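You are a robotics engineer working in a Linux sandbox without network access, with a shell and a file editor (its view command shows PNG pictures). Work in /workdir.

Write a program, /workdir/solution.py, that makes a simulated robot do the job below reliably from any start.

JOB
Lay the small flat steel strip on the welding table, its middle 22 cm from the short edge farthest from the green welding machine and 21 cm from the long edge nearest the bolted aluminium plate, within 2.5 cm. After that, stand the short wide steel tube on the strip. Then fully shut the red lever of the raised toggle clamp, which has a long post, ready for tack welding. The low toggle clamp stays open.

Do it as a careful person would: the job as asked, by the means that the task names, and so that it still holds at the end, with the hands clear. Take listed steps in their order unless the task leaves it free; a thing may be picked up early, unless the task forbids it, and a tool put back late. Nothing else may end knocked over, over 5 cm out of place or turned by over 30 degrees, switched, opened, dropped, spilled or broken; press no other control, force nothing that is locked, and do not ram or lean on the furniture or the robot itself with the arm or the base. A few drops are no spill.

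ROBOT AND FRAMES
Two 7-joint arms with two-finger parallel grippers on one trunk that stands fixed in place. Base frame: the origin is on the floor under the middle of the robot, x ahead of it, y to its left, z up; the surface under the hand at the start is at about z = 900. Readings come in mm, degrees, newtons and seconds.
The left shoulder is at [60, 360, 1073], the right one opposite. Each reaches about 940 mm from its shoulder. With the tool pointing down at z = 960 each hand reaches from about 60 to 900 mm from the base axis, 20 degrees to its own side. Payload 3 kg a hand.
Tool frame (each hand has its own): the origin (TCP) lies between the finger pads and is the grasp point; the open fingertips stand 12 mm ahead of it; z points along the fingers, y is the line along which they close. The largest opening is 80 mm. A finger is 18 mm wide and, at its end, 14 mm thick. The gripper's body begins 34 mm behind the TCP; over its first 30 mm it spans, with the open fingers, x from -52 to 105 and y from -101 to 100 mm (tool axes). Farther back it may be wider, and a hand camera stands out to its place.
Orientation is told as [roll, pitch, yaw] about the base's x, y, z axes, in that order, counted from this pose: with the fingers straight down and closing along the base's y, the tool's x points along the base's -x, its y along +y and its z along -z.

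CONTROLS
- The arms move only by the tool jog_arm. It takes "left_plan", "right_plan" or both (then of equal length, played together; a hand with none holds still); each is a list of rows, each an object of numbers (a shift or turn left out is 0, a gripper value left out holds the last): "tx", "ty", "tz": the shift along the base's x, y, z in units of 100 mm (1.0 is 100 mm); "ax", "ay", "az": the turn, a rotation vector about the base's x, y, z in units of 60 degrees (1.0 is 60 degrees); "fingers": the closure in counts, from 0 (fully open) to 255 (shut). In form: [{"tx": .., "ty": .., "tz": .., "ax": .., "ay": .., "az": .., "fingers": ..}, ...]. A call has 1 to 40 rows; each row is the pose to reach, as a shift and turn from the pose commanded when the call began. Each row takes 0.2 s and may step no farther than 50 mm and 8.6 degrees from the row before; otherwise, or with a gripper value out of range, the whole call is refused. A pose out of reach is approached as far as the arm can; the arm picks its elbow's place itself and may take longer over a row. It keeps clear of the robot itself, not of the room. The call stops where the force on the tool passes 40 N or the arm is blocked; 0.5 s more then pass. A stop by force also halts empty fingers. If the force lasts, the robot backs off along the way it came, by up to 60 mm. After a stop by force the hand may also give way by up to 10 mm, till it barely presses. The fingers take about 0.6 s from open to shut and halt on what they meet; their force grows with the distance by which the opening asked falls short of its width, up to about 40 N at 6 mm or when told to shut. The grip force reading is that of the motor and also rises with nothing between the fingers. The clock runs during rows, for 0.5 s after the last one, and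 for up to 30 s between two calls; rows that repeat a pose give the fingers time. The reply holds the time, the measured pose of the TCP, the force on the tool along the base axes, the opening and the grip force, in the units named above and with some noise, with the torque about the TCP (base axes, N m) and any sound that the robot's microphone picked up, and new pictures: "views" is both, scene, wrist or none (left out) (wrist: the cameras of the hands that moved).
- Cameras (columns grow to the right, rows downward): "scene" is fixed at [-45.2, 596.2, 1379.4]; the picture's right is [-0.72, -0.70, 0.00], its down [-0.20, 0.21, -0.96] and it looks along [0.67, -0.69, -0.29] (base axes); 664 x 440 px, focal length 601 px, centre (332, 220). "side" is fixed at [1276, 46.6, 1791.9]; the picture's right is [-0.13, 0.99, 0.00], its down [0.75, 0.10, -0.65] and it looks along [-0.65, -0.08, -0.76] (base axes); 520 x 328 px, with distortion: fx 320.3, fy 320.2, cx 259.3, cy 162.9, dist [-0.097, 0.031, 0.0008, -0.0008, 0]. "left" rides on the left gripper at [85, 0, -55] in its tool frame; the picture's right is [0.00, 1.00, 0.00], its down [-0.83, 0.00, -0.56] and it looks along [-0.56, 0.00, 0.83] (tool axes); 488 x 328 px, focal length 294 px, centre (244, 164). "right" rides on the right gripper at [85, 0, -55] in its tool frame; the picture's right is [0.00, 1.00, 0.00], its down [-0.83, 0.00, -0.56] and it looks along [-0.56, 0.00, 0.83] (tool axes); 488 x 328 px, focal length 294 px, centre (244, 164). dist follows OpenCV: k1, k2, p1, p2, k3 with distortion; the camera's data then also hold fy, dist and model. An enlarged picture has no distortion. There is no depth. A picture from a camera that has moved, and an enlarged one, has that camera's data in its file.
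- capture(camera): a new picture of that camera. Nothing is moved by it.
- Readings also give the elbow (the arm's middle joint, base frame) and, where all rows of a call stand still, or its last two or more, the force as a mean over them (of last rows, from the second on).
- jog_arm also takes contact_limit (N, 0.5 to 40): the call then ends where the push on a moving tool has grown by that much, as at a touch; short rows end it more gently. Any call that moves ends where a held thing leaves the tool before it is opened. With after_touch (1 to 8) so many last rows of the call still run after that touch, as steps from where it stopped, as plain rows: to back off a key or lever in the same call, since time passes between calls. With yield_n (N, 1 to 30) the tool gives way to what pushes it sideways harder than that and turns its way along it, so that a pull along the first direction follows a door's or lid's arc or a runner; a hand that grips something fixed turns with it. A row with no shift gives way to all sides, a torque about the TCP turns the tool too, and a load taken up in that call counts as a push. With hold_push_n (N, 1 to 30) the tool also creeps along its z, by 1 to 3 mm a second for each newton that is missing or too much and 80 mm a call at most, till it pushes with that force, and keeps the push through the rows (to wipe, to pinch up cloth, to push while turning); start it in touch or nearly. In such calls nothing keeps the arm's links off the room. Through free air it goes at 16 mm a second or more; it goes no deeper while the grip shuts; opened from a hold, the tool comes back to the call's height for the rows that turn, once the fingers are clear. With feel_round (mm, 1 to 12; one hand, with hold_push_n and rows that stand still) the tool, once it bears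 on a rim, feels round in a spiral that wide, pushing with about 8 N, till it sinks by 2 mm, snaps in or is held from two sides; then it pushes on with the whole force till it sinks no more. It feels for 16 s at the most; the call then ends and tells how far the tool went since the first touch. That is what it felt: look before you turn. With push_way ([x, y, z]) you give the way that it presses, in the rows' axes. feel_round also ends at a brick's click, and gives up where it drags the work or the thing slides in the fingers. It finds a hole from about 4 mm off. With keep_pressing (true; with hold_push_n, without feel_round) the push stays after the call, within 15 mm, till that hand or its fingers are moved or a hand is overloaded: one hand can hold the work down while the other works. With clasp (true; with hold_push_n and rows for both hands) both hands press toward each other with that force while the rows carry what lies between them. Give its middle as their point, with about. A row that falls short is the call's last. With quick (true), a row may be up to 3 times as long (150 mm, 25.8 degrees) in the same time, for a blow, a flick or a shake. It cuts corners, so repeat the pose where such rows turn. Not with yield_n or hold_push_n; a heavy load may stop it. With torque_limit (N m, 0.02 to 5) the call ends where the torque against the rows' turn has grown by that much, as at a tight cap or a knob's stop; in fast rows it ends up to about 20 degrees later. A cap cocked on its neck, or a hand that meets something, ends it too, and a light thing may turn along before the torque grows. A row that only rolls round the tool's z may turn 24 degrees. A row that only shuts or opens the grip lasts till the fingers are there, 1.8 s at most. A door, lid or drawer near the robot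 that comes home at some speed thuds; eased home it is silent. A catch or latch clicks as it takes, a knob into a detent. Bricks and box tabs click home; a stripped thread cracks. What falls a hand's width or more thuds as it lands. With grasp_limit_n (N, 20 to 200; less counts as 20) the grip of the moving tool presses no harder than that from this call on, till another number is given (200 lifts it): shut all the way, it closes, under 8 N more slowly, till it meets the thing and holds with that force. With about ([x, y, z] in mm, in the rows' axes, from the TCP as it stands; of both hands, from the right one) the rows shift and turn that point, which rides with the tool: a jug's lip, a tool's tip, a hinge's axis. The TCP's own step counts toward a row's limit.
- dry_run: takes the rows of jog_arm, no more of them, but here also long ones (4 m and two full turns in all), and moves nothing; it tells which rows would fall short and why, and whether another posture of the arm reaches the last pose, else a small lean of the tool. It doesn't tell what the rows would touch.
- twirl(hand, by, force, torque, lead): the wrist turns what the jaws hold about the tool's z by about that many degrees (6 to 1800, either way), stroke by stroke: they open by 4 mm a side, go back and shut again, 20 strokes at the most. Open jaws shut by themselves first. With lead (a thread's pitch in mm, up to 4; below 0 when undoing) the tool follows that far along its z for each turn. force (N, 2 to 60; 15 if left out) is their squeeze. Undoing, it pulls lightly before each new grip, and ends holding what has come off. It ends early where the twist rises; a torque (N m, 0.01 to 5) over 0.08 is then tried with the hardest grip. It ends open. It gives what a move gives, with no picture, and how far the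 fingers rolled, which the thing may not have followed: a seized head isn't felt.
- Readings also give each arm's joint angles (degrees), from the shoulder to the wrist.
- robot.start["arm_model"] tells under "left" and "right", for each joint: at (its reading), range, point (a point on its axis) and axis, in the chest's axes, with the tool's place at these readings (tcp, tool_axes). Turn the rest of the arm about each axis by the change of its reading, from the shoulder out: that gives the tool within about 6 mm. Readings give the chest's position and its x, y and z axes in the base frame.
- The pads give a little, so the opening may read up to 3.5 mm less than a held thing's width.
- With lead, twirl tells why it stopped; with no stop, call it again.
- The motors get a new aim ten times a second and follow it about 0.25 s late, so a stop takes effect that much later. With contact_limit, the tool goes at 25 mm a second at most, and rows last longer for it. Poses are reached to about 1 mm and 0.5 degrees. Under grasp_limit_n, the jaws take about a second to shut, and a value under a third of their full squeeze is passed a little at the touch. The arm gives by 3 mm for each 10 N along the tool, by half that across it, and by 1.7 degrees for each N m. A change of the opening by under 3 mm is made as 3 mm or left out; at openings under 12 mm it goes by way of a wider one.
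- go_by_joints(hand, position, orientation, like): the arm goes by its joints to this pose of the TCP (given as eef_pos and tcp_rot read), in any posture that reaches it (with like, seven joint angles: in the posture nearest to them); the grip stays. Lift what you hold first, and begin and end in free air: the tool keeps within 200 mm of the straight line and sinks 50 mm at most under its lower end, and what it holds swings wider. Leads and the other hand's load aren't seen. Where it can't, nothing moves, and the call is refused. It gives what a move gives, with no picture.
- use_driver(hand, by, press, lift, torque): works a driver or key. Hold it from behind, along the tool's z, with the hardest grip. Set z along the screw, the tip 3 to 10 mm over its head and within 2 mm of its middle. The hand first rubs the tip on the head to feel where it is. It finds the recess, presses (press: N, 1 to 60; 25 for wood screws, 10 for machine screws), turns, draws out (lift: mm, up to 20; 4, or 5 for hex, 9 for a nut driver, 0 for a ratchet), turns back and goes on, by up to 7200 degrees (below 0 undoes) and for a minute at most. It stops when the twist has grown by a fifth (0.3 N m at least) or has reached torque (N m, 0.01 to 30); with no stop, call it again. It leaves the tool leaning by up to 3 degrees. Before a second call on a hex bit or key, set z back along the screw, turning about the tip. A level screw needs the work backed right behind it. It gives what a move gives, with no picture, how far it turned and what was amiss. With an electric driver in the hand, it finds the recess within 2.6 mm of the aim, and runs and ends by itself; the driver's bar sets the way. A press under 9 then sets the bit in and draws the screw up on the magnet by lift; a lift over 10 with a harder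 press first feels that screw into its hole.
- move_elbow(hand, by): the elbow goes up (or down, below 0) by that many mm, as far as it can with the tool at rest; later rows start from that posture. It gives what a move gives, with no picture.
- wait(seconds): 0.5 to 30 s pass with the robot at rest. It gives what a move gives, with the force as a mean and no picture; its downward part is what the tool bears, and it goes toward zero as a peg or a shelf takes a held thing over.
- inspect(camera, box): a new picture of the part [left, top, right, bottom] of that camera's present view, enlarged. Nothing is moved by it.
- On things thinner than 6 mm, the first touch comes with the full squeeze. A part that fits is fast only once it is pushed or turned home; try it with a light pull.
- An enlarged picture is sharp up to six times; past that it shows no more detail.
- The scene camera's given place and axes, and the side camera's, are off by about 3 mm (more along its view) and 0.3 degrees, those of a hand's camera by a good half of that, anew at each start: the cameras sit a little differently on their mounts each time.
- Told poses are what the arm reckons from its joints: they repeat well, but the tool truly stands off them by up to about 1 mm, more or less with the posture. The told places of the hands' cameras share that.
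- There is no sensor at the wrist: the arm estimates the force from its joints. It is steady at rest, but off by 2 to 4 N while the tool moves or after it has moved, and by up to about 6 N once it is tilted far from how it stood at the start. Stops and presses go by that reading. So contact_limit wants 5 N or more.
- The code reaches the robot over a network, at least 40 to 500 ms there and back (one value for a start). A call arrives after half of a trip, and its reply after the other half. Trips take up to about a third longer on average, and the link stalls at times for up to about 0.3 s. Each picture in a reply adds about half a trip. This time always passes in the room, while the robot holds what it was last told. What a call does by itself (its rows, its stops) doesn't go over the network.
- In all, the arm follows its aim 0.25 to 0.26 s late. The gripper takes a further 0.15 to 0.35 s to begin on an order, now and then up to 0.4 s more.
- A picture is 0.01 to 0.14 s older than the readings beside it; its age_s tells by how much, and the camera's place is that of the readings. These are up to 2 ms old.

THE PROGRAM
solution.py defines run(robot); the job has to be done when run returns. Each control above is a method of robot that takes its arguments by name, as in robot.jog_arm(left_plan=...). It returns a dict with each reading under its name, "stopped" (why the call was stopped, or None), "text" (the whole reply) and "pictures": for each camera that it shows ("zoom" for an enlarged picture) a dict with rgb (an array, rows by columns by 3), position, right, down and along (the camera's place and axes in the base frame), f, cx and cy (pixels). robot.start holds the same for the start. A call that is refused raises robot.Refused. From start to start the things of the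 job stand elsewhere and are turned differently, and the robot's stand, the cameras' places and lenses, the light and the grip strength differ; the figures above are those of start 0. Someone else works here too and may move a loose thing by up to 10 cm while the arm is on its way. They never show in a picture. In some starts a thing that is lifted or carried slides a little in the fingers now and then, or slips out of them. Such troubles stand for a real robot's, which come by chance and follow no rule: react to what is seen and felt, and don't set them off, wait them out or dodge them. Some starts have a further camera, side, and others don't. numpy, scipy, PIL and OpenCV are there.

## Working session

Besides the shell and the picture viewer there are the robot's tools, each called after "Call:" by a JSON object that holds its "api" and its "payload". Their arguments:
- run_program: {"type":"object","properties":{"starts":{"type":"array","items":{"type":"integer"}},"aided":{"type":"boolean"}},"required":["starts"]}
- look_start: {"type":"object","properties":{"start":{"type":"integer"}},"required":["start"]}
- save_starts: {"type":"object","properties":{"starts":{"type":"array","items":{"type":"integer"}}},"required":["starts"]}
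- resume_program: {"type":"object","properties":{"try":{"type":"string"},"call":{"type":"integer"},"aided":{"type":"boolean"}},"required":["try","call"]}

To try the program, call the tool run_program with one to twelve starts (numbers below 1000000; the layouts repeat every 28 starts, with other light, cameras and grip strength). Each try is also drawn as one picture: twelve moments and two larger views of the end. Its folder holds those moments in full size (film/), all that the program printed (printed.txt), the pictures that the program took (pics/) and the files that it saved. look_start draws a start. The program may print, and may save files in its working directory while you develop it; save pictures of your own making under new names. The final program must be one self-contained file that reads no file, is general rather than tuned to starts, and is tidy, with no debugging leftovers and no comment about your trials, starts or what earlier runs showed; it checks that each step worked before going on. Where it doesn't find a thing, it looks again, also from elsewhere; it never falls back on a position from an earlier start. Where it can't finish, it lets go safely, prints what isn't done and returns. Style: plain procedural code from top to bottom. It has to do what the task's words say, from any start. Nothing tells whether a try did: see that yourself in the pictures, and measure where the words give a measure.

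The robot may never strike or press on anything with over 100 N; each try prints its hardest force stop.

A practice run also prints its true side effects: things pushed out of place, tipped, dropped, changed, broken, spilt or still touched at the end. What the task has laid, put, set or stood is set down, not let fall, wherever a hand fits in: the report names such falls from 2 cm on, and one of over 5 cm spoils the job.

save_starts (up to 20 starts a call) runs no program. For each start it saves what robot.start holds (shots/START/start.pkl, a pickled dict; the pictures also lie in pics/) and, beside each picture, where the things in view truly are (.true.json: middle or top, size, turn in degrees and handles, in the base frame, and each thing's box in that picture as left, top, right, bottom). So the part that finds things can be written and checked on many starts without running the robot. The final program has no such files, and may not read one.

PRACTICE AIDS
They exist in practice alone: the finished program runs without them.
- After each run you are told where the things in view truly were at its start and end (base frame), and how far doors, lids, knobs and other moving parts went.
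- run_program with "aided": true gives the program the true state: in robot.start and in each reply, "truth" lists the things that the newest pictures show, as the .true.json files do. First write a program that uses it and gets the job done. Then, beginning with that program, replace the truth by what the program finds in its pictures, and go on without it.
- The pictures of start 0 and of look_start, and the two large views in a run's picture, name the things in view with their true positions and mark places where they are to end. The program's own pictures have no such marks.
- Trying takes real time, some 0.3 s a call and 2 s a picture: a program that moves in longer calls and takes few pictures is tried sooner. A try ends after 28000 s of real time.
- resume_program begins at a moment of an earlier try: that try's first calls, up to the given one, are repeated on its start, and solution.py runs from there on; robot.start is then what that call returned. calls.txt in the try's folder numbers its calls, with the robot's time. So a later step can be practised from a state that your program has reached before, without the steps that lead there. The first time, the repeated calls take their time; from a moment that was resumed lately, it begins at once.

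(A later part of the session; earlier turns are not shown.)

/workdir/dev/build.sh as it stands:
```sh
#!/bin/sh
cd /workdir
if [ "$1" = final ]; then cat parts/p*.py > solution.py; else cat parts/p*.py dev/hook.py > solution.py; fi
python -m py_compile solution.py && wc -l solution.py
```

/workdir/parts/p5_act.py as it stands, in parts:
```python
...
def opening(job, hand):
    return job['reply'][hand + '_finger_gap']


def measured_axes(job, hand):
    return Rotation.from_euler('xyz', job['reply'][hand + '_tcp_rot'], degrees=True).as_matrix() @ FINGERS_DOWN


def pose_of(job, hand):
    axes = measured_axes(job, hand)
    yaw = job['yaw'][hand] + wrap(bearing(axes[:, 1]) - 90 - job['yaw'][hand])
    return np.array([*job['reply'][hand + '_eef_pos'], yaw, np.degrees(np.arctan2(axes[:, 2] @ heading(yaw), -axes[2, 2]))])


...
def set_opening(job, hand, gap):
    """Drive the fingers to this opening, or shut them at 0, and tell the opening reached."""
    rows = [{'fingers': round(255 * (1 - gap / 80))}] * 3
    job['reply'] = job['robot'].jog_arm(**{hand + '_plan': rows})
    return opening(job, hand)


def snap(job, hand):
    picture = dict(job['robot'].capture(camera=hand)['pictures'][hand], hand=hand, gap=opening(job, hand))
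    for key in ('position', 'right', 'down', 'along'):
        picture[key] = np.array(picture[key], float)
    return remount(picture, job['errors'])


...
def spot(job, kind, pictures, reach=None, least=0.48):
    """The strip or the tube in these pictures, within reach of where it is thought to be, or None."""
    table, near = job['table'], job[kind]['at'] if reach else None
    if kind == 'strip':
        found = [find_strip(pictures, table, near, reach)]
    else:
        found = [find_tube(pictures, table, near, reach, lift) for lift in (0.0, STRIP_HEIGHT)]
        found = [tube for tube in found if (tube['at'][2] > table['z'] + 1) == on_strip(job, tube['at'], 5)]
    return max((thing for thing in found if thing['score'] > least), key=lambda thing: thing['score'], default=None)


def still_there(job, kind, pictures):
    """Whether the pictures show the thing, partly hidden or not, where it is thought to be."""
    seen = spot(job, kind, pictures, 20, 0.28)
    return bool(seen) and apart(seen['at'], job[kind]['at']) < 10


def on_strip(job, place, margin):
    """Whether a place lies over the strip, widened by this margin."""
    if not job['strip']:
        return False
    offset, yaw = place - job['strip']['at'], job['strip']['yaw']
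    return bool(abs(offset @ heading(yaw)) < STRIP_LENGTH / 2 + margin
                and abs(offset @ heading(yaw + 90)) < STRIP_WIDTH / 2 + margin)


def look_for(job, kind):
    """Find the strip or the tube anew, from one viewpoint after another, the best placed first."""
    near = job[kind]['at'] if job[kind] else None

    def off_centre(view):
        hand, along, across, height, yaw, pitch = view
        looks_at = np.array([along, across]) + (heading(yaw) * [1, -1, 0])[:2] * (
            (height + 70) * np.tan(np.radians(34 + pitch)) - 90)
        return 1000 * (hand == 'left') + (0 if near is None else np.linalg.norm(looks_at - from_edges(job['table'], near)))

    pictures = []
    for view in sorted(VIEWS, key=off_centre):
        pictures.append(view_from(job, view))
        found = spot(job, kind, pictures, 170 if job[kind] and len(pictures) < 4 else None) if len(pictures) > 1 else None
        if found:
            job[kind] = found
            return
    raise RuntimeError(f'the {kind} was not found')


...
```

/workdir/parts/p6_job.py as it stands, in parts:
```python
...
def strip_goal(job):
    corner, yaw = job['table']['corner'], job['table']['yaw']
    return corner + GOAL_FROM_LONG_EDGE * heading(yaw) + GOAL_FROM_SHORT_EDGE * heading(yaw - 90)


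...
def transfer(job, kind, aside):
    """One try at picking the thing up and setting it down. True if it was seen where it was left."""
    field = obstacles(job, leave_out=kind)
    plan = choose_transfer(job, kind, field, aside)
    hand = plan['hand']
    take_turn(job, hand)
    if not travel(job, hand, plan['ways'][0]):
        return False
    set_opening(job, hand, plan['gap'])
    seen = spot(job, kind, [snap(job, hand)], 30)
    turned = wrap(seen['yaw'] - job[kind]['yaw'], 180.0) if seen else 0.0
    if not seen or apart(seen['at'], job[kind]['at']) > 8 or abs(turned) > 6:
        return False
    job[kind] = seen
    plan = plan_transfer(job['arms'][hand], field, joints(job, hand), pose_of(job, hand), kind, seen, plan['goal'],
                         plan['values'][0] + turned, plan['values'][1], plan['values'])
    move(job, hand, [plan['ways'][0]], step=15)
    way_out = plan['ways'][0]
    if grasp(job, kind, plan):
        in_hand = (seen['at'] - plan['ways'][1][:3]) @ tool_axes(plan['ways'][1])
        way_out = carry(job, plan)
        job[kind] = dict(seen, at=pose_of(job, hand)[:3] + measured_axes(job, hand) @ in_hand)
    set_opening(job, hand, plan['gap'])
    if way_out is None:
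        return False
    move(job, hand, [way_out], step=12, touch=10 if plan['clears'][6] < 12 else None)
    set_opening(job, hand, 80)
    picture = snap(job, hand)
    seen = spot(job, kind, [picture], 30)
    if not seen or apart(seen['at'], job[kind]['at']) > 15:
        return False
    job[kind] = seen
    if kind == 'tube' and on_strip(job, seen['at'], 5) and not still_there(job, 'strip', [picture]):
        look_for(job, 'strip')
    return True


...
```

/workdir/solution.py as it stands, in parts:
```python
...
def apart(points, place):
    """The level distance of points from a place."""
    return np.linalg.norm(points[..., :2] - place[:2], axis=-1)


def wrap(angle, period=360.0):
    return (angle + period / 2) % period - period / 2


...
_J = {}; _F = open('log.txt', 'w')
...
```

```bash
cd /workdir; cat > dev/ed.py <<'E'
def edit(p,*pairs):
    s=open(p).read()
    for a,b in pairs:
        assert s.count(a)==1,(p,a,s.count(a))
        s=s.replace(a,b)
    open(p,'w').write(s)
E
python - <<'E'
import sys; sys.path.insert(0,'dev')
from ed import edit
edit('parts/p5_act.py',('''def on_strip(''','''def confirm(job, kind, picture):
    """Whether a close picture shows the thing where it is thought to be. If so, it refines that place."""
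    seen = spot(job, kind, [picture], 30)
    if not seen or apart(seen['at'], job[kind]['at']) > 8:
        return False
    job[kind] = dict(seen, at=np.r_[(seen['at'] + job[kind]['at'])[:2] / 2, seen['at'][2]])
    return True


def on_strip('''))
edit('parts/p6_job.py',('''    seen = spot(job, kind, [snap(job, hand)], 30)
    turned = wrap(seen['yaw'] - job[kind]['yaw'], 180.0) if seen else 0.0
    if not seen or apart(seen['at'], job[kind]['at']) > 8 or abs(turned) > 6:
        return False
    job[kind] = seen
''','''    expected = job[kind]
    if not confirm(job, kind, snap(job, hand)):
        return False
    seen = job[kind]
    turned = wrap(seen['yaw'] - expected['yaw'], 180.0)
    if abs(turned) > 6:
        return False
'''),('''    seen = spot(job, kind, [picture], 30)
    if not seen or apart(seen['at'], job[kind]['at']) > 15:
        return False
    job[kind] = seen
    if kind == 'tube' and on_strip(job, seen['at'], 5) and not still_there(job, 'strip', [picture]):
        look_for(job, 'strip')
    return True
''','''    if kind == 'tube' and not plan['goal']['shun'] and not still_there(job, 'strip', [picture]):
        look_for(job, 'strip')
    return confirm(job, kind, picture)
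'''))
E
cat > dev/inject.py <<'E'

# ======== development: corrupt beliefs to exercise the recovery paths
_sv, _ar, _mv0 = survey, arrange, move
def survey(job):
    _sv(job)
    s = job['strip']['at']; _J['mode'] = mode = 'C' if abs(s[0] - 717) < 5 else 'B' if abs(s[0] - 557) < 5 else 'A'
    if mode == 'A':
        job['strip'] = dict(job['strip'], at=s + [50, -50, 0]); job['tube'] = dict(job['tube'], at=job['tube']['at'] + [-60, -50, 0])
    if mode == 'C':
        job['strip'] = dict(job['strip'], at=strip_goal(job))
def arrange(job):
    _ar(job)
    if _J['mode'] == 'A':
        look_for(job, 'tube'); look_for(job, 'strip')
def move(job, hand, ways, **k):
    r = _mv0(job, hand, ways, **k)
    if _J.get('mode') == 'B' and 30 < opening(job, hand) < 40 and not _J.get('dropped'):
        p = pose_of(job, hand)
        if apart(p, strip_goal(job)) < 150:
            _J['dropped'] = 1
            g = strip_goal(job) + [27, -20, 0]
            _mv0(job, hand, [np.r_[g[:2], p[2] + 3, p[3:]]]); set_opening(job, hand, 70); job['reply']['stopped'] = 'the held thing left the tool'
    return r
E
dev/build.sh; cat dev/inject.py >> solution.py
```

```text
1119 solution.py
```

Call:
{"api": "run_program", "payload": {"starts": [3,11,23]}}

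```text
start 3: the program ran to its end; ended at 235 s after 103 calls; force stops 0; side effects: none; picture: runs/018_start3/film.png
truly, at the start (base frame, mm): steel coupon middle [638.0, -209.0, 903.0], turned -180.0 degrees; welding table rear corner top [600.0, -110.0, 900.0], turned 90.0 degrees; tube offcut middle [886.0, -230.0, 915.0], turned 4.0 degrees; raised bench clamp lever middle [506.0, 106.0, 1080.0], turned to 0.7 degrees (shut 118.0, open 0.0); raised bench clamp arm middle [538.0, 44.0, 1049.0], turned to 0.5 degrees (shut 0.0, open 43.0); low bench clamp lever middle [611.0, 100.0, 1033.0], turned to 0.3 degrees (shut 104.0, open 0.0); raised bench clamp pad middle [578.0, -34.0, 1074.0], turned to -0.0 degrees (shut -25.0, open 35.0); raised bench clamp middle [488.0, 141.0, 935.0], turned 117.0 degrees; low bench clamp arm middle [648.0, 30.0, 986.0], turned to 0.1 degrees (shut 0.0, open 28.0); black pointer cone middle [419.0, -317.0, 928.0], turned 90.0 degrees; low bench clamp middle [589.0, 140.0, 911.0], turned 118.0 degrees; low bench clamp pad middle [691.0, -51.0, 988.0], turned to -0.0 degrees (shut -25.0, open 35.0)
truly, at the end (base frame, mm): steel coupon middle [597.0, -52.0, 903.0], turned 176.0 degrees; welding table rear corner top [600.0, -110.0, 900.0], turned 90.0 degrees; tube offcut middle [597.0, -52.0, 921.0], turned 16.0 degrees; raised bench clamp lever middle [486.0, 144.0, 1012.0], turned to 118.2 degrees (shut 118.0, open 0.0); black pointer cone middle [419.0, -317.0, 928.0], turned 90.0 degrees
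truly, parts that move: raised bench clamp lever turns from 118 (shut) to 0 (open) degrees: 0.7 at the start, 0.7 to 118.2 on the way, 118.2 at the end; raised bench clamp arm turns from 0 (shut) to 43 (open) degrees: 0.5 at the start, 0.5 to 42.4 on the way, 42.3 at the end; low bench clamp lever turns from 104 (shut) to 0 (open) degrees: 0.3 at the start, 0.3 to 0.3 on the way, 0.3 at the end; raised bench clamp pad turns from -25 (shut) to 35 (open) degrees: -0 at the start, -0 to -0 on the way, 0 at the end; low bench clamp arm turns from 0 (shut) to 28 (open) degrees: 0.1 at the start, 0.1 to 0.1 on the way, 0.1 at the end; low bench clamp pad turns from -25 (shut) to 35 (open) degrees: -0 at the start, -0 to -0 on the way, -0 at the end; emergency stop button slides from 0 (shut) to 5 (open) mm: 0 at the start, 0 to 0 on the way, 0 at the end; torch trigger turns from 0 (shut) to 9 (open) degrees: -0 at the start, -0 to -0 on the way, -0 at the end
cpu 69 [235]

start 11: the program ran to its end; ended at 586 s after 217 calls; force stops 0; side effects: none; picture: runs/018_start11/film.png
truly, at the start (base frame, mm): steel coupon middle [557.0, -209.0, 903.0], turned -180.0 degrees; welding table rear corner top [650.0, -160.0, 900.0], turned 90.0 degrees; tube offcut middle [910.0, -273.0, 915.0], turned 94.0 degrees; raised bench clamp lever middle [556.0, 56.0, 1080.0], turned to 0.7 degrees (shut 118.0, open 0.0); raised bench clamp pad middle [628.0, -84.0, 1074.0], turned to -0.0 degrees (shut -25.0, open 35.0); raised bench clamp arm middle [588.0, -6.0, 1049.0], turned to 0.5 degrees (shut 0.0, open 43.0); low bench clamp lever middle [661.0, 50.0, 1033.0], turned to 0.3 degrees (shut 104.0, open 0.0); raised bench clamp middle [538.0, 91.0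, 935.0], turned 117.0 degrees; black pointer cone middle [497.0, -367.0, 928.0], turned 90.0 degrees; low bench clamp pad middle [741.0, -101.0, 988.0], turned to -0.0 degrees (shut -25.0, open 35.0); low bench clamp arm middle [698.0, -20.0, 986.0], turned to 0.1 degrees (shut 0.0, open 28.0); low bench clamp middle [639.0, 90.0, 911.0], turned 118.0 degrees
truly, at the end (base frame, mm): steel coupon middle [646.0, -102.0, 903.0], turned 176.0 degrees; welding table rear corner top [650.0, -160.0, 900.0], turned 90.0 degrees; tube offcut middle [682.0, -118.0, 919.0], turned 109.0 degrees; raised bench clamp lever middle [556.0, 56.0, 1080.0], turned to 0.7 degrees (shut 118.0, open 0.0); black pointer cone middle [497.0, -367.0, 928.0], turned 90.0 degrees
truly, parts that move: raised bench clamp lever turns from 118 (shut) to 0 (open) degrees: 0.7 at the start, 0.7 to 0.7 on the way, 0.7 at the end; raised bench clamp pad turns from -25 (shut) to 35 (open) degrees: -0 at the start, -0 to -0 on the way, -0 at the end; raised bench clamp arm turns from 0 (shut) to 43 (open) degrees: 0.5 at the start, 0.5 to 0.5 on the way, 0.5 at the end; low bench clamp lever turns from 104 (shut) to 0 (open) degrees: 0.3 at the start, 0.3 to 0.3 on the way, 0.3 at the end; low bench clamp pad turns from -25 (shut) to 35 (open) degrees: -0 at the start, -0 to -0 on the way, -0 at the end; low bench clamp arm turns from 0 (shut) to 28 (open) degrees: 0.1 at the start, 0.1 to 0.1 on the way, 0.1 at the end; emergency stop button slides from 0 (shut) to 5 (open) mm: 0 at the start, 0 to 0 on the way, 0 at the end; torch trigger turns from 0 (shut) to 9 (open) degrees: -0 at the start, -0 to -0 on the way, -0 at the end
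Stopped, because the tube could not be put in its place. Not done: stand the tube on it, shut the raised clamp.
cpu 212 [586]

start 23: the program ran to its end; ended at 267 s after 115 calls; force stops 0; side effects: none; picture: runs/018_start23/film.png
truly, at the start (base frame, mm): steel coupon middle [717.0, -171.0, 903.0], turned 180.0 degrees; welding table rear corner top [650.0, -110.0, 900.0], turned 90.0 degrees; tube offcut middle [828.0, -201.0, 915.0], turned -6.0 degrees; raised bench clamp lever middle [556.0, 106.0, 1080.0], turned to 0.7 degrees (shut 118.0, open 0.0); raised bench clamp arm middle [588.0, 44.0, 1049.0], turned to 0.5 degrees (shut 0.0, open 43.0); low bench clamp lever middle [661.0, 100.0, 1033.0], turned to 0.3 degrees (shut 104.0, open 0.0); raised bench clamp pad middle [628.0, -34.0, 1074.0], turned to -0.0 degrees (shut -25.0, open 35.0); raised bench clamp middle [538.0, 141.0, 935.0], turned 117.0 degrees; low bench clamp arm middle [698.0, 30.0, 986.0], turned to 0.1 degrees (shut 0.0, open 28.0); low bench clamp middle [639.0, 140.0, 911.0], turned 118.0 degrees
truly, at the end (base frame, mm): steel coupon middle [646.0, -50.0, 903.0], turned 175.0 degrees; welding table rear corner top [650.0, -110.0, 900.0], turned 90.0 degrees; tube offcut middle [646.0, -50.0, 921.0], turned 54.0 degrees; raised bench clamp lever middle [536.0, 144.0, 1012.0], turned to 118.2 degrees (shut 118.0, open 0.0); black pointer cone middle [470.0, -327.0, 928.0], turned 90.0 degrees
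truly, parts that move: raised bench clamp lever turns from 118 (shut) to 0 (open) degrees: 0.7 at the start, 0.7 to 118.2 on the way, 118.2 at the end; raised bench clamp arm turns from 0 (shut) to 43 (open) degrees: 0.5 at the start, 0.5 to 42.4 on the way, 42.3 at the end; low bench clamp lever turns from 104 (shut) to 0 (open) degrees: 0.3 at the start, 0.3 to 0.3 on the way, 0.3 at the end; raised bench clamp pad turns from -25 (shut) to 35 (open) degrees: -0 at the start, -0 to -0 on the way, 0 at the end; low bench clamp arm turns from 0 (shut) to 28 (open) degrees: 0.1 at the start, 0.1 to 0.1 on the way, 0.1 at the end; low bench clamp pad turns from -25 (shut) to 35 (open) degrees: -0 at the start, -0 to -0 on the way, -0 at the end; emergency stop button slides from 0 (shut) to 5 (open) mm: 0 at the start, 0 to 0 on the way, 0 at the end; torch trigger turns from 0 (shut) to 9 (open) degrees: -0 at the start, -0 to -0 on the way, -0 at the end
cpu 59 [267]
```

```bash
cd /workdir; dev/build.sh; cd runs; for d in 018_*; do echo == $d; grep -E 'spot|choose|still|carry|grasp' $d/log.txt | cut -c1-130; done
```

```text
1119 solution.py
== 018_start11
[42] spot strip n=12 [ 557.1 -209.5  899.5] yaw 90.6 score 0.80
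[42] spot tube n=12 [ 909.7 -274.9  899.5] yaw 0.0 score 0.92
[42] choose_transfer right goal=5,0 cost 16 clr [22. 29. 35. 50. 24. 26. 32.] short 0.0 [91. 10. 45.  0. 72. 61. 50. 14. -5.  0. -
[64] spot strip n=1 [ 557.3 -209.4  899.5] yaw 91.1 score 0.95
[77] grasp True gap 49.8 at [ 557.7 -254.3  914.6   91.2    9.7] clr [22. 30. 36. 50. 25. 26. 33.]
[85] carry True gap 49.8 at [ 642.9 -146.8  915.2   85.8   10.4]
[90] spot strip n=1 [ 646.1 -102.6  899.5] yaw 87.1 score 0.95
[90] choose_transfer right goal=5,0 cost 12 clr [22. 27. 32. 34. 22. 24. 31.] short 0.0 [55. 31.  2. 24. 61. 67. 37. 10. 18.  0. -
[110] spot tube n=1 [ 909.7 -273.9  899.5] yaw 0.0 score 0.93
[119] grasp True gap 37.2 at [ 908.6 -275.3  923.5   55.2   30.6] clr [23. 28. 34. 35. 21. 25. 31.]
[128] carry False gap 69.9 at [ 672.9 -121.7  940.6   76.7   30.9]
[144] spot tube n=2 [ 684.3 -117.1  899.5] yaw 0.0 score 0.66
[144] choose_transfer right goal=5,0 cost 10 clr [20. 26. 32. 32. 23. 26. 30.] short 0.0 [66. 32.  2. 24. 62. 65. 38. 11.  5. -0. 
[163] spot tube n=1 None
[176] spot tube n=2 [ 685.3 -117.1  899.5] yaw 0.0 score 0.67
[176] choose_transfer right goal=5,0 cost 10 clr [21. 25. 29. 33. 23. 26. 30.] short 0.0 [68. 32.  2. 24. 61. 67. 38. 10.  3.  0. 
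[194] spot tube n=1 None
[206] spot tube n=2 [ 684.3 -117.1  899.5] yaw 0.0 score 0.67
[206] choose_transfer right goal=5,0 cost 10 clr [21. 25. 32. 33. 23. 27. 29.] short 0.0 [57. 32.  2. 24. 61. 58. 41. 10. 14. -0. 
[225] spot tube n=1 None
[237] spot tube n=2 [ 685.3 -117.1  899.5] yaw 0.0 score 0.68
[237] choose_transfer right goal=5,0 cost 10 clr [21. 25. 33. 33. 22. 26. 31.] short 0.0 [57. 32.  1. 24. 62. 54. 34. 12. 13. -0. 
[256] spot tube n=1 None
[269] spot tube n=2 [ 684.3 -116.1  899.5] yaw 0.0 score 0.65
[269] choose_transfer right goal=5,0 cost 10 clr [21. 25. 32. 33. 24. 27. 31.] short 0.0 [64. 32.  2. 24. 62. 60. 37. 11.  7. -0. 
[288] spot tube n=1 None
[300] spot tube n=2 [ 684.3 -117.1  899.5] yaw 0.0 score 0.66
[300] choose_transfer right goal=5,0 cost 10 clr [21. 25. 31. 34. 23. 26. 28.] short 0.0 [58. 31.  2. 24. 61. 53. 42. 10. 11. -0. 
[319] spot tube n=1 None
[332] spot tube n=2 [ 684.3 -116.1  899.5] yaw 0.0 score 0.64
[332] choose_transfer right goal=5,0 cost 10 clr [21. 25. 31. 33. 23. 27. 30.] short 0.0 [63. 31.  2. 24. 62. 63. 40. 10.  8.  0. 
[351] spot tube n=1 None
[364] spot tube n=2 [ 684.3 -116.1  899.5] yaw 0.0 score 0.66
[364] choose_transfer right goal=5,0 cost 10 clr [21. 25. 33. 33. 22. 26. 28.] short 0.0 [65. 32.  1. 25. 62. 64. 41. 12.  5. -0. 
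[382] spot tube n=1 None
[395] spot tube n=2 [ 685.3 -117.1  899.5] yaw 0.0 score 0.65
[395] choose_transfer right goal=5,0 cost 10 clr [21. 25. 32. 33. 23. 27. 32.] short 0.0 [61. 31.  3. 24. 62. 58. 36. 10.  8.  0. 
[413] spot tube n=1 None
[425] spot tube n=2 [ 684.3 -116.1  899.5] yaw 0.0 score 0.65
[425] choose_transfer right goal=5,0 cost 10 clr [21. 24. 31. 32. 22. 25. 30.] short 0.0 [62. 31.  1. 24. 61. 61. 37. 10. 10. -0. 
[444] spot tube n=1 None
[456] spot tube n=2 [ 685.3 -117.1  899.5] yaw 0.0 score 0.64
[456] choose_transfer right goal=5,0 cost 11 clr [22. 25. 33. 34. 23. 27. 30.] short 0.0 [68. 31.  2. 24. 62. 52. 39. 12.  3. -0. 
[473] spot tube n=1 None
[486] spot tube n=2 [ 685.3 -117.1  899.5] yaw 0.0 score 0.63
[486] choose_transfer right goal=5,0 cost 10 clr [21. 25. 32. 33. 23. 27. 31.] short 0.0 [63. 32.  2. 24. 61. 61. 37. 11.  8.  0. 
[505] spot tube n=1 None
[518] spot tube n=2 [ 684.3 -116.1  899.5] yaw 0.0 score 0.63
[518] choose_transfer right goal=5,0 cost 10 clr [21. 25. 32. 33. 23. 27. 28.] short 0.0 [60. 31.  2. 24. 61. 64. 43. 10. 10.  0. 
[537] spot tube n=1 None
[550] spot tube n=2 [ 685.3 -117.1  899.5] yaw 0.0 score 0.67
[550] choose_transfer right goal=5,0 cost 11 clr [20. 25. 29. 32. 23. 26. 30.] short 0.0 [59. 32.  2. 24. 62. 62. 37. 10.  9. -0. 
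[569] spot tube n=1 None
[582] spot tube n=2 [ 685.3 -117.1  899.5] yaw 0.0 score 0.66
== 018_start23
[40] spot strip n=12 [ 716.9 -170.6  900. ] yaw 91.1 score 0.86
[40] spot tube n=12 [ 827.7 -200.6  900. ] yaw 0.0 score 0.94
[40] choose_transfer right goal=5,0 cost 11 clr [21. 27. 33. 33. 23. 26. 31.] short 0.0 [17. 31.  1. 24. 61. 60. 40. 11. 53. -0.  
[68] spot tube n=1 [ 827.7 -201.6  900. ] yaw 0.0 score 0.90
[78] grasp True gap 34.8 at [ 826.1 -201.4  924.2   17.5   30.6] clr [22. 28. 34. 34. 22. 27. 30.]
[87] carry True gap 34.8 at [646.1 -52.  924.5  70.4  31.1]
[93] spot strip n=1 None
[93] still_there strip NO
[105] spot strip n=2 [ 717.3 -170.4  900. ] yaw 91.3 score 0.81
[105] spot tube n=1 [646.7 -49.6 900. ] yaw 0.0 score 0.91
[105] choose_transfer right goal=150,0 cost 24 clr [25. 21. 32. 35. 35. 25. 37.] short 0.0 [ 69.  30.   1.  24.  61.  46.  66.  10
[124] spot tube n=1 [646.7 -50.1 900. ] yaw 0.0 score 0.90
[134] grasp True gap 34.8 at [646.3 -51.6 924.2  69.3  29.1] clr [25. 21. 34. 34. 35. 25. 36.]
[144] carry True gap 34.8 at [ 841.4 -207.3  924.4   15.3   29.7]
[150] spot tube n=1 [ 842.1 -206.8  900. ] yaw 0.0 score 0.89
[150] choose_transfer right goal=5,0 cost 15 clr [23. 29. 34. 50. 25. 26. 32.] short 0.0 [91. 10. 45.  0. 72. 56. 52. 12. -5.  0. 
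[162] spot strip n=1 [ 717.5 -170.9  900. ] yaw 91.2 score 0.96
[173] grasp True gap 49.6 at [ 718.7 -215.8  914.6   91.2    9.7] clr [23. 29. 35. 49. 25. 26. 33.]
[181] carry True gap 49.5 at [642.1 -95.3 914.9  85.8   9.8]
[186] spot strip n=1 [646.6 -50.6 900. ] yaw 86.5 score 0.93
[186] choose_transfer right goal=5,0 cost 11 clr [22. 28. 35. 36. 22. 25. 31.] short 0.0 [ 9. 31.  1. 23. 63. 62. 40. 13. 62. -0. 
[202] spot tube n=1 [ 842.6 -206.8  900. ] yaw 0.0 score 0.92
[211] grasp True gap 36.0 at [ 841.4 -206.7  924.4    9.1   30.6] clr [22. 28. 34. 34. 22. 26. 30.]
[221] carry True gap 35.9 at [645.8 -51.4 930.6  70.1  30.5]
[226] spot strip n=1 [646.2 -51.  900. ] yaw 86.7 score 0.55
[226] spot tube n=1 [646.4 -49.9 906. ] yaw 0.0 score 0.93
[263] spot strip n=2 [645.3 -49.9 900. ] yaw 86.1 score 0.56
[263] spot tube n=2 [647.4 -49.9 906. ] yaw 0.0 score 0.56
== 018_start3
[35] spot strip n=12 [ 638.5 -209.2  899.5] yaw 91.0 score 0.82
[35] spot tube n=12 [ 886.2 -231.7  899.5] yaw 0.0 score 0.83
[35] choose_transfer right goal=150,0 cost 40 clr [29.  7. 36. 45. 40. 40. 52.] short 0.0 [ 91.   1. -14.   0.  72.  73.  51.  60.
[68] spot strip n=1 None
[74] spot strip n=2 [ 638.4 -209.3  899.5] yaw 90.5 score 0.70
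[74] choose_transfer right goal=5,0 cost 18 clr [21. 16. 31. 51. 25. 26. 32.] short 0.0 [90. 10. 43.  0. 72. 62. 52. 10. -5. -0.  
[88] spot strip n=1 [ 638.3 -210.5  899.5] yaw 91.0 score 0.91
[97] grasp True gap 49.8 at [ 639.3 -251.5  914.1   91.1   10.1] clr [21. 15. 31. 51. 24. 26. 32.]
[104] carry True gap 49.8 at [593.6 -94.  914.3  85.9  10.4]
[110] spot strip n=1 [597.3 -53.2 899.5] yaw 86.8 score 0.93
[110] choose_transfer right goal=5,0 cost 13 clr [23. 28. 33. 32. 22. 26. 32.] short 0.0 [71. 30.  2. 23. 64. 61. 35. 13. -3.  0. 
[128] spot tube n=1 None
[135] spot tube n=2 [ 886.3 -231.7  899.5] yaw 0.0 score 0.74
[135] choose_transfer right goal=5,0 cost 12 clr [23. 29. 35. 35. 23. 26. 33.] short 0.0 [58. 31.  1. 25. 63. 65. 34. 11. 13.  0. 
[157] spot tube n=1 [ 885.3 -231.7  899.5] yaw 0.0 score 0.96
[166] grasp True gap 37.0 at [ 885.1 -232.2  922.9   58.8   30.7] clr [22. 28. 33. 34. 23. 27. 30.]
[175] carry True gap 37.0 at [596.6 -54.3 929.4  70.7  30.7]
[180] spot strip n=1 [597.1 -52.6 899.5] yaw 87.0 score 0.52
[180] spot tube n=1 [597.2 -52.  905.5] yaw 0.0 score 0.94
[191] spot tube n=2 [598.2 -53.5 905.5] yaw 0.0 score 0.74
[200] spot strip n=2 [597.6 -52.2 899.5] yaw 86.5 score 0.78
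[232] spot strip n=2 [596.1 -51.6 899.5] yaw 86.6 score 0.56
[232] spot tube n=2 [599.2 -52.5 905.5] yaw 0.0 score 0.53
```

```bash
cd /workdir; python - <<'E'
import sys; sys.path.insert(0,'dev')
from ed import edit
edit('parts/p5_act.py',('''        found = [tube for tube in found if (tube['at'][2] > table['z'] + 1) == on_strip(job, tube['at'], 5)]
''','''        for tube, raised in zip(found, (False, True)):
            tube['score'] -= 0.15 * (raised != on_strip(job, tube['at'], 5))
'''),('''            job[kind] = found
            return
''','''            job[kind] = dict(found, seen_twice=near is not None and apart(found['at'], near) < 5)
            return
'''))
edit('parts/p6_job.py',('''    if not confirm(job, kind, snap(job, hand)):
        return False
    seen = job[kind]
''','''    if not confirm(job, kind, snap(job, hand)) and not expected.get('seen_twice'):
        return False
    seen = job[kind]
'''),("job[kind] = dict(seen, at=pose_of(job, hand)[:3] + measured_axes(job, hand) @ in_hand)",
"job[kind] = {'at': pose_of(job, hand)[:3] + measured_axes(job, hand) @ in_hand, 'yaw': seen['yaw']}"))
edit('dev/inject.py',("'C' if abs(s[0] - 717) < 5 else 'B' if abs(s[0] - 557) < 5 else 'A'","'B'"),
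("[27, -20, 0]","([27, -20, 0] if abs(job['strip0'][0] - 557) < 5 else [-30, 10, 0] if abs(job['strip0'][0] - 717) < 5 else [0, -64, 0])"),
("    s = job['strip']['at'];","    job['strip0'] = s = job['strip']['at'];"))
E
dev/build.sh; cat dev/inject.py >> solution.py
```

```text
1120 solution.py
```

Call:
{"api": "run_program", "payload": {"starts": [3,11,23]}}

```text
start 3: the program ran to its end; ended at 212 s after 96 calls; force stops 0; side effects: none; picture: runs/019_start3/film.png
truly, at the start (base frame, mm): steel coupon middle [638.0, -209.0, 903.0], turned -180.0 degrees; welding table rear corner top [600.0, -110.0, 900.0], turned 90.0 degrees; tube offcut middle [886.0, -230.0, 915.0], turned 4.0 degrees; raised bench clamp lever middle [506.0, 106.0, 1080.0], turned to 0.7 degrees (shut 118.0, open 0.0); raised bench clamp arm middle [538.0, 44.0, 1049.0], turned to 0.5 degrees (shut 0.0, open 43.0); low bench clamp lever middle [611.0, 100.0, 1033.0], turned to 0.3 degrees (shut 104.0, open 0.0); raised bench clamp pad middle [578.0, -34.0, 1074.0], turned to -0.0 degrees (shut -25.0, open 35.0); raised bench clamp middle [488.0, 141.0, 935.0], turned 117.0 degrees; low bench clamp arm middle [648.0, 30.0, 986.0], turned to 0.1 degrees (shut 0.0, open 28.0); black pointer cone middle [419.0, -317.0, 928.0], turned 90.0 degrees; low bench clamp middle [589.0, 140.0, 911.0], turned 118.0 degrees; low bench clamp pad middle [691.0, -51.0, 988.0], turned to -0.0 degrees (shut -25.0, open 35.0)
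truly, at the end (base frame, mm): steel coupon middle [597.0, -50.0, 903.0], turned 176.0 degrees; welding table rear corner top [600.0, -110.0, 900.0], turned 90.0 degrees; tube offcut middle [600.0, -48.0, 921.0], turned 30.0 degrees; raised bench clamp lever middle [486.0, 144.0, 1012.0], turned to 118.2 degrees (shut 118.0, open 0.0); black pointer cone middle [419.0, -317.0, 928.0], turned 90.0 degrees
truly, parts that move: raised bench clamp lever turns from 118 (shut) to 0 (open) degrees: 0.7 at the start, 0.7 to 118.2 on the way, 118.2 at the end; raised bench clamp arm turns from 0 (shut) to 43 (open) degrees: 0.5 at the start, 0.5 to 42.4 on the way, 42.3 at the end; low bench clamp lever turns from 104 (shut) to 0 (open) degrees: 0.3 at the start, 0.3 to 0.3 on the way, 0.3 at the end; raised bench clamp pad turns from -25 (shut) to 35 (open) degrees: -0 at the start, -0 to -0 on the way, 0 at the end; low bench clamp arm turns from 0 (shut) to 28 (open) degrees: 0.1 at the start, 0.1 to 0.1 on the way, 0.1 at the end; low bench clamp pad turns from -25 (shut) to 35 (open) degrees: -0 at the start, -0 to -0 on the way, -0 at the end; emergency stop button slides from 0 (shut) to 5 (open) mm: 0 at the start, 0 to 0 on the way, 0 at the end; torch trigger turns from 0 (shut) to 9 (open) degrees: -0 at the start, -0 to -0 on the way, -0 at the end
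cpu 53 [212]

start 11: the program ran to its end; ended at 259 s after 105 calls; force stops 0; side effects: none; picture: runs/019_start11/film.png
truly, at the start (base frame, mm): steel coupon middle [557.0, -209.0, 903.0], turned -180.0 degrees; welding table rear corner top [650.0, -160.0, 900.0], turned 90.0 degrees; tube offcut middle [910.0, -273.0, 915.0], turned 94.0 degrees; raised bench clamp lever middle [556.0, 56.0, 1080.0], turned to 0.7 degrees (shut 118.0, open 0.0); raised bench clamp pad middle [628.0, -84.0, 1074.0], turned to -0.0 degrees (shut -25.0, open 35.0); raised bench clamp arm middle [588.0, -6.0, 1049.0], turned to 0.5 degrees (shut 0.0, open 43.0); low bench clamp lever middle [661.0, 50.0, 1033.0], turned to 0.3 degrees (shut 104.0, open 0.0); raised bench clamp middle [538.0, 91.0, 935.0], turned 117.0 degrees; black pointer cone middle [497.0, -367.0, 928.0], turned 90.0 degrees; low bench clamp pad middle [741.0, -101.0, 988.0], turned to -0.0 degrees (shut -25.0, open 35.0); low bench clamp arm middle [698.0, -20.0, 986.0], turned to 0.1 degrees (shut 0.0, open 28.0); low bench clamp middle [639.0, 90.0, 911.0], turned 118.0 degrees
truly, at the end (base frame, mm): steel coupon middle [646.0, -100.0, 903.0], turned 176.0 degrees; welding table rear corner top [650.0, -160.0, 900.0], turned 90.0 degrees; tube offcut middle [644.0, -103.0, 921.0], turned 137.0 degrees; raised bench clamp lever middle [536.0, 94.0, 1012.0], turned to 118.2 degrees (shut 118.0, open 0.0); black pointer cone middle [497.0, -367.0, 928.0], turned 90.0 degrees
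truly, parts that move: raised bench clamp lever turns from 118 (shut) to 0 (open) degrees: 0.7 at the start, 0.7 to 118.2 on the way, 118.2 at the end; raised bench clamp pad turns from -25 (shut) to 35 (open) degrees: -0 at the start, -0 to -0 on the way, 0 at the end; raised bench clamp arm turns from 0 (shut) to 43 (open) degrees: 0.5 at the start, 0.5 to 42.4 on the way, 42.3 at the end; low bench clamp lever turns from 104 (shut) to 0 (open) degrees: 0.3 at the start, 0.3 to 0.3 on the way, 0.3 at the end; low bench clamp pad turns from -25 (shut) to 35 (open) degrees: -0 at the start, -0 to -0 on the way, -0 at the end; low bench clamp arm turns from 0 (shut) to 28 (open) degrees: 0.1 at the start, 0.1 to 0.1 on the way, 0.1 at the end; emergency stop button slides from 0 (shut) to 5 (open) mm: 0 at the start, 0 to 0 on the way, 0 at the end; torch trigger turns from 0 (shut) to 9 (open) degrees: -0 at the start, -0 to -0 on the way, -0 at the end
cpu 66 [259]

start 23: the program ran to its end; ended at 262 s after 106 calls; force stops 0; side effects: none; picture: runs/019_start23/film.png
truly, at the start (base frame, mm): steel coupon middle [717.0, -171.0, 903.0], turned 180.0 degrees; welding table rear corner top [650.0, -110.0, 900.0], turned 90.0 degrees; tube offcut middle [828.0, -201.0, 915.0], turned -6.0 degrees; raised bench clamp lever middle [556.0, 106.0, 1080.0], turned to 0.7 degrees (shut 118.0, open 0.0); raised bench clamp arm middle [588.0, 44.0, 1049.0], turned to 0.5 degrees (shut 0.0, open 43.0); low bench clamp lever middle [661.0, 100.0, 1033.0], turned to 0.3 degrees (shut 104.0, open 0.0); raised bench clamp pad middle [628.0, -34.0, 1074.0], turned to -0.0 degrees (shut -25.0, open 35.0); raised bench clamp middle [538.0,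 141.0, 935.0], turned 117.0 degrees; low bench clamp arm middle [698.0, 30.0, 986.0], turned to 0.1 degrees (shut 0.0, open 28.0); low bench clamp middle [639.0, 140.0, 911.0], turned 118.0 degrees
truly, at the end (base frame, mm): steel coupon middle [646.0, -51.0, 903.0], turned 174.0 degrees; welding table rear corner top [650.0, -110.0, 900.0], turned 90.0 degrees; tube offcut middle [646.0, -52.0, 921.0], turned 48.0 degrees; raised bench clamp lever middle [536.0, 144.0, 1012.0], turned to 118.2 degrees (shut 118.0, open 0.0); black pointer cone middle [470.0, -327.0, 928.0], turned 90.0 degrees
truly, parts that move: raised bench clamp lever turns from 118 (shut) to 0 (open) degrees: 0.7 at the start, 0.7 to 118.2 on the way, 118.2 at the end; raised bench clamp arm turns from 0 (shut) to 43 (open) degrees: 0.5 at the start, 0.5 to 42.4 on the way, 42.3 at the end; low bench clamp lever turns from 104 (shut) to 0 (open) degrees: 0.3 at the start, 0.3 to 0.3 on the way, 0.3 at the end; raised bench clamp pad turns from -25 (shut) to 35 (open) degrees: -0 at the start, -0 to -0 on the way, 0 at the end; low bench clamp arm turns from 0 (shut) to 28 (open) degrees: 0.1 at the start, 0.1 to 0.1 on the way, 0.1 at the end; low bench clamp pad turns from -25 (shut) to 35 (open) degrees: -0 at the start, -0 to -0 on the way, -0 at the end; emergency stop button slides from 0 (shut) to 5 (open) mm: 0 at the start, 0 to 0 on the way, 0 at the end; torch trigger turns from 0 (shut) to 9 (open) degrees: -0 at the start, -0 to -0 on the way, -0 at the end
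cpu 71 [262]
```

```bash
cd /workdir; dev/build.sh; cd runs; for d in 019_*; do echo == $d; grep -E 'spot|choose|still|carry|grasp' $d/log.txt | cut -c1-110 | tail -n +11; done
```

```text
1120 solution.py
== 019_start11
[129] carry False gap 70.5 at [ 673.5 -121.6  941.2   73.1   30.9]
[146] spot tube n=2 [ 682.1 -118.   899.4] yaw 0.0 score 0.64
[146] choose_transfer right goal=5,0 cost 10 clr [21. 27. 32. 33. 22. 26. 30.] short 0.0 [64. 31.  1. 24. 62. 
[162] spot tube n=1 None
[175] spot tube n=2 [ 682.1 -118.   899.4] yaw 0.0 score 0.67
[175] choose_transfer right goal=5,0 cost 10 clr [21. 27. 32. 33. 22. 26. 33.] short 0.0 [64. 31.  2. 23. 62. 
[195] spot tube n=1 None
[206] grasp True gap 35.1 at [ 681.8 -119.4  923.5   63.7   31.2] clr [21. 27. 33. 34. 22. 26. 30.]
[213] carry True gap 34.8 at [ 645.3 -102.6  923.6   70.2   31.3]
[220] spot strip n=1 [ 646.1 -100.6  899.4] yaw 87.0 score 0.57
[220] spot tube n=1 [ 644.9 -102.2  905.4] yaw 0.0 score 0.89
[254] spot strip n=2 [ 645.7 -100.5  899.4] yaw 87.0 score 0.55
[254] spot tube n=2 [ 645.4 -103.7  905.4] yaw 0.0 score 0.48
== 019_start23
[124] carry False gap 69.8 at [616.3 -40.7 939.1  37.8  30.5]
[141] spot tube n=2 [609.5 -35.8 900. ] yaw 0.0 score 0.52
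[141] choose_transfer right goal=5,0 cost 10 clr [22. 27. 32. 34. 23. 27. 32.] short 0.0 [52. 31.  2. 24. 62. 
[162] spot tube n=1 None
[175] spot tube n=2 [610.5 -36.8 900. ] yaw 0.0 score 0.49
[175] choose_transfer right goal=5,0 cost 10 clr [22. 27. 30. 34. 23. 27. 30.] short 0.0 [54. 31.  2. 24. 63. 
[198] spot tube n=1 None
[208] grasp True gap 34.9 at [609.8 -38.  924.6  54.4  31.5] clr [22. 27. 30. 34. 22. 27. 30.]
[215] carry True gap 34.8 at [645.9 -51.8 924.6  69.5  31.2]
[221] spot strip n=1 [646.3 -50.7 900. ] yaw 85.3 score 0.62
[221] spot tube n=1 [646.5 -51.4 906. ] yaw 0.0 score 0.96
[258] spot strip n=2 [645.6 -50.2 900. ] yaw 85.0 score 0.56
[258] spot tube n=2 [647.5 -51.9 906. ] yaw 0.0 score 0.50
== 019_start3
[122] carry False gap 70.3 at [ 596.9 -116.4  939.6   65.9   31.4]
[136] spot tube n=2 [ 597.5 -124.   899.6] yaw 0.0 score 0.57
[136] choose_transfer right goal=5,0 cost 11 clr [21. 28. 33. 33. 22. 26. 31.] short 0.0 [68. 31.  2. 24. 63. 
[154] spot tube n=1 [ 599.5 -123.   899.6] yaw 0.0 score 0.52
[164] grasp True gap 37.4 at [ 597.7 -125.   923.4   68.5   31. ] clr [21. 27. 33. 34. 22. 25. 30.]
[171] carry True gap 37.4 at [596.9 -55.  928.4  72.3  31.5]
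[176] spot strip n=1 [597.3 -51.3 899.6] yaw 87.4 score 0.56
[176] spot tube n=1 [601.4 -48.4 905.6] yaw 0.0 score 0.88
[208] spot strip n=2 [596.5 -50.3 899.6] yaw 87.0 score 0.54
[208] spot tube n=2 [601.4 -48.9 905.6] yaw 0.0 score 0.59
```

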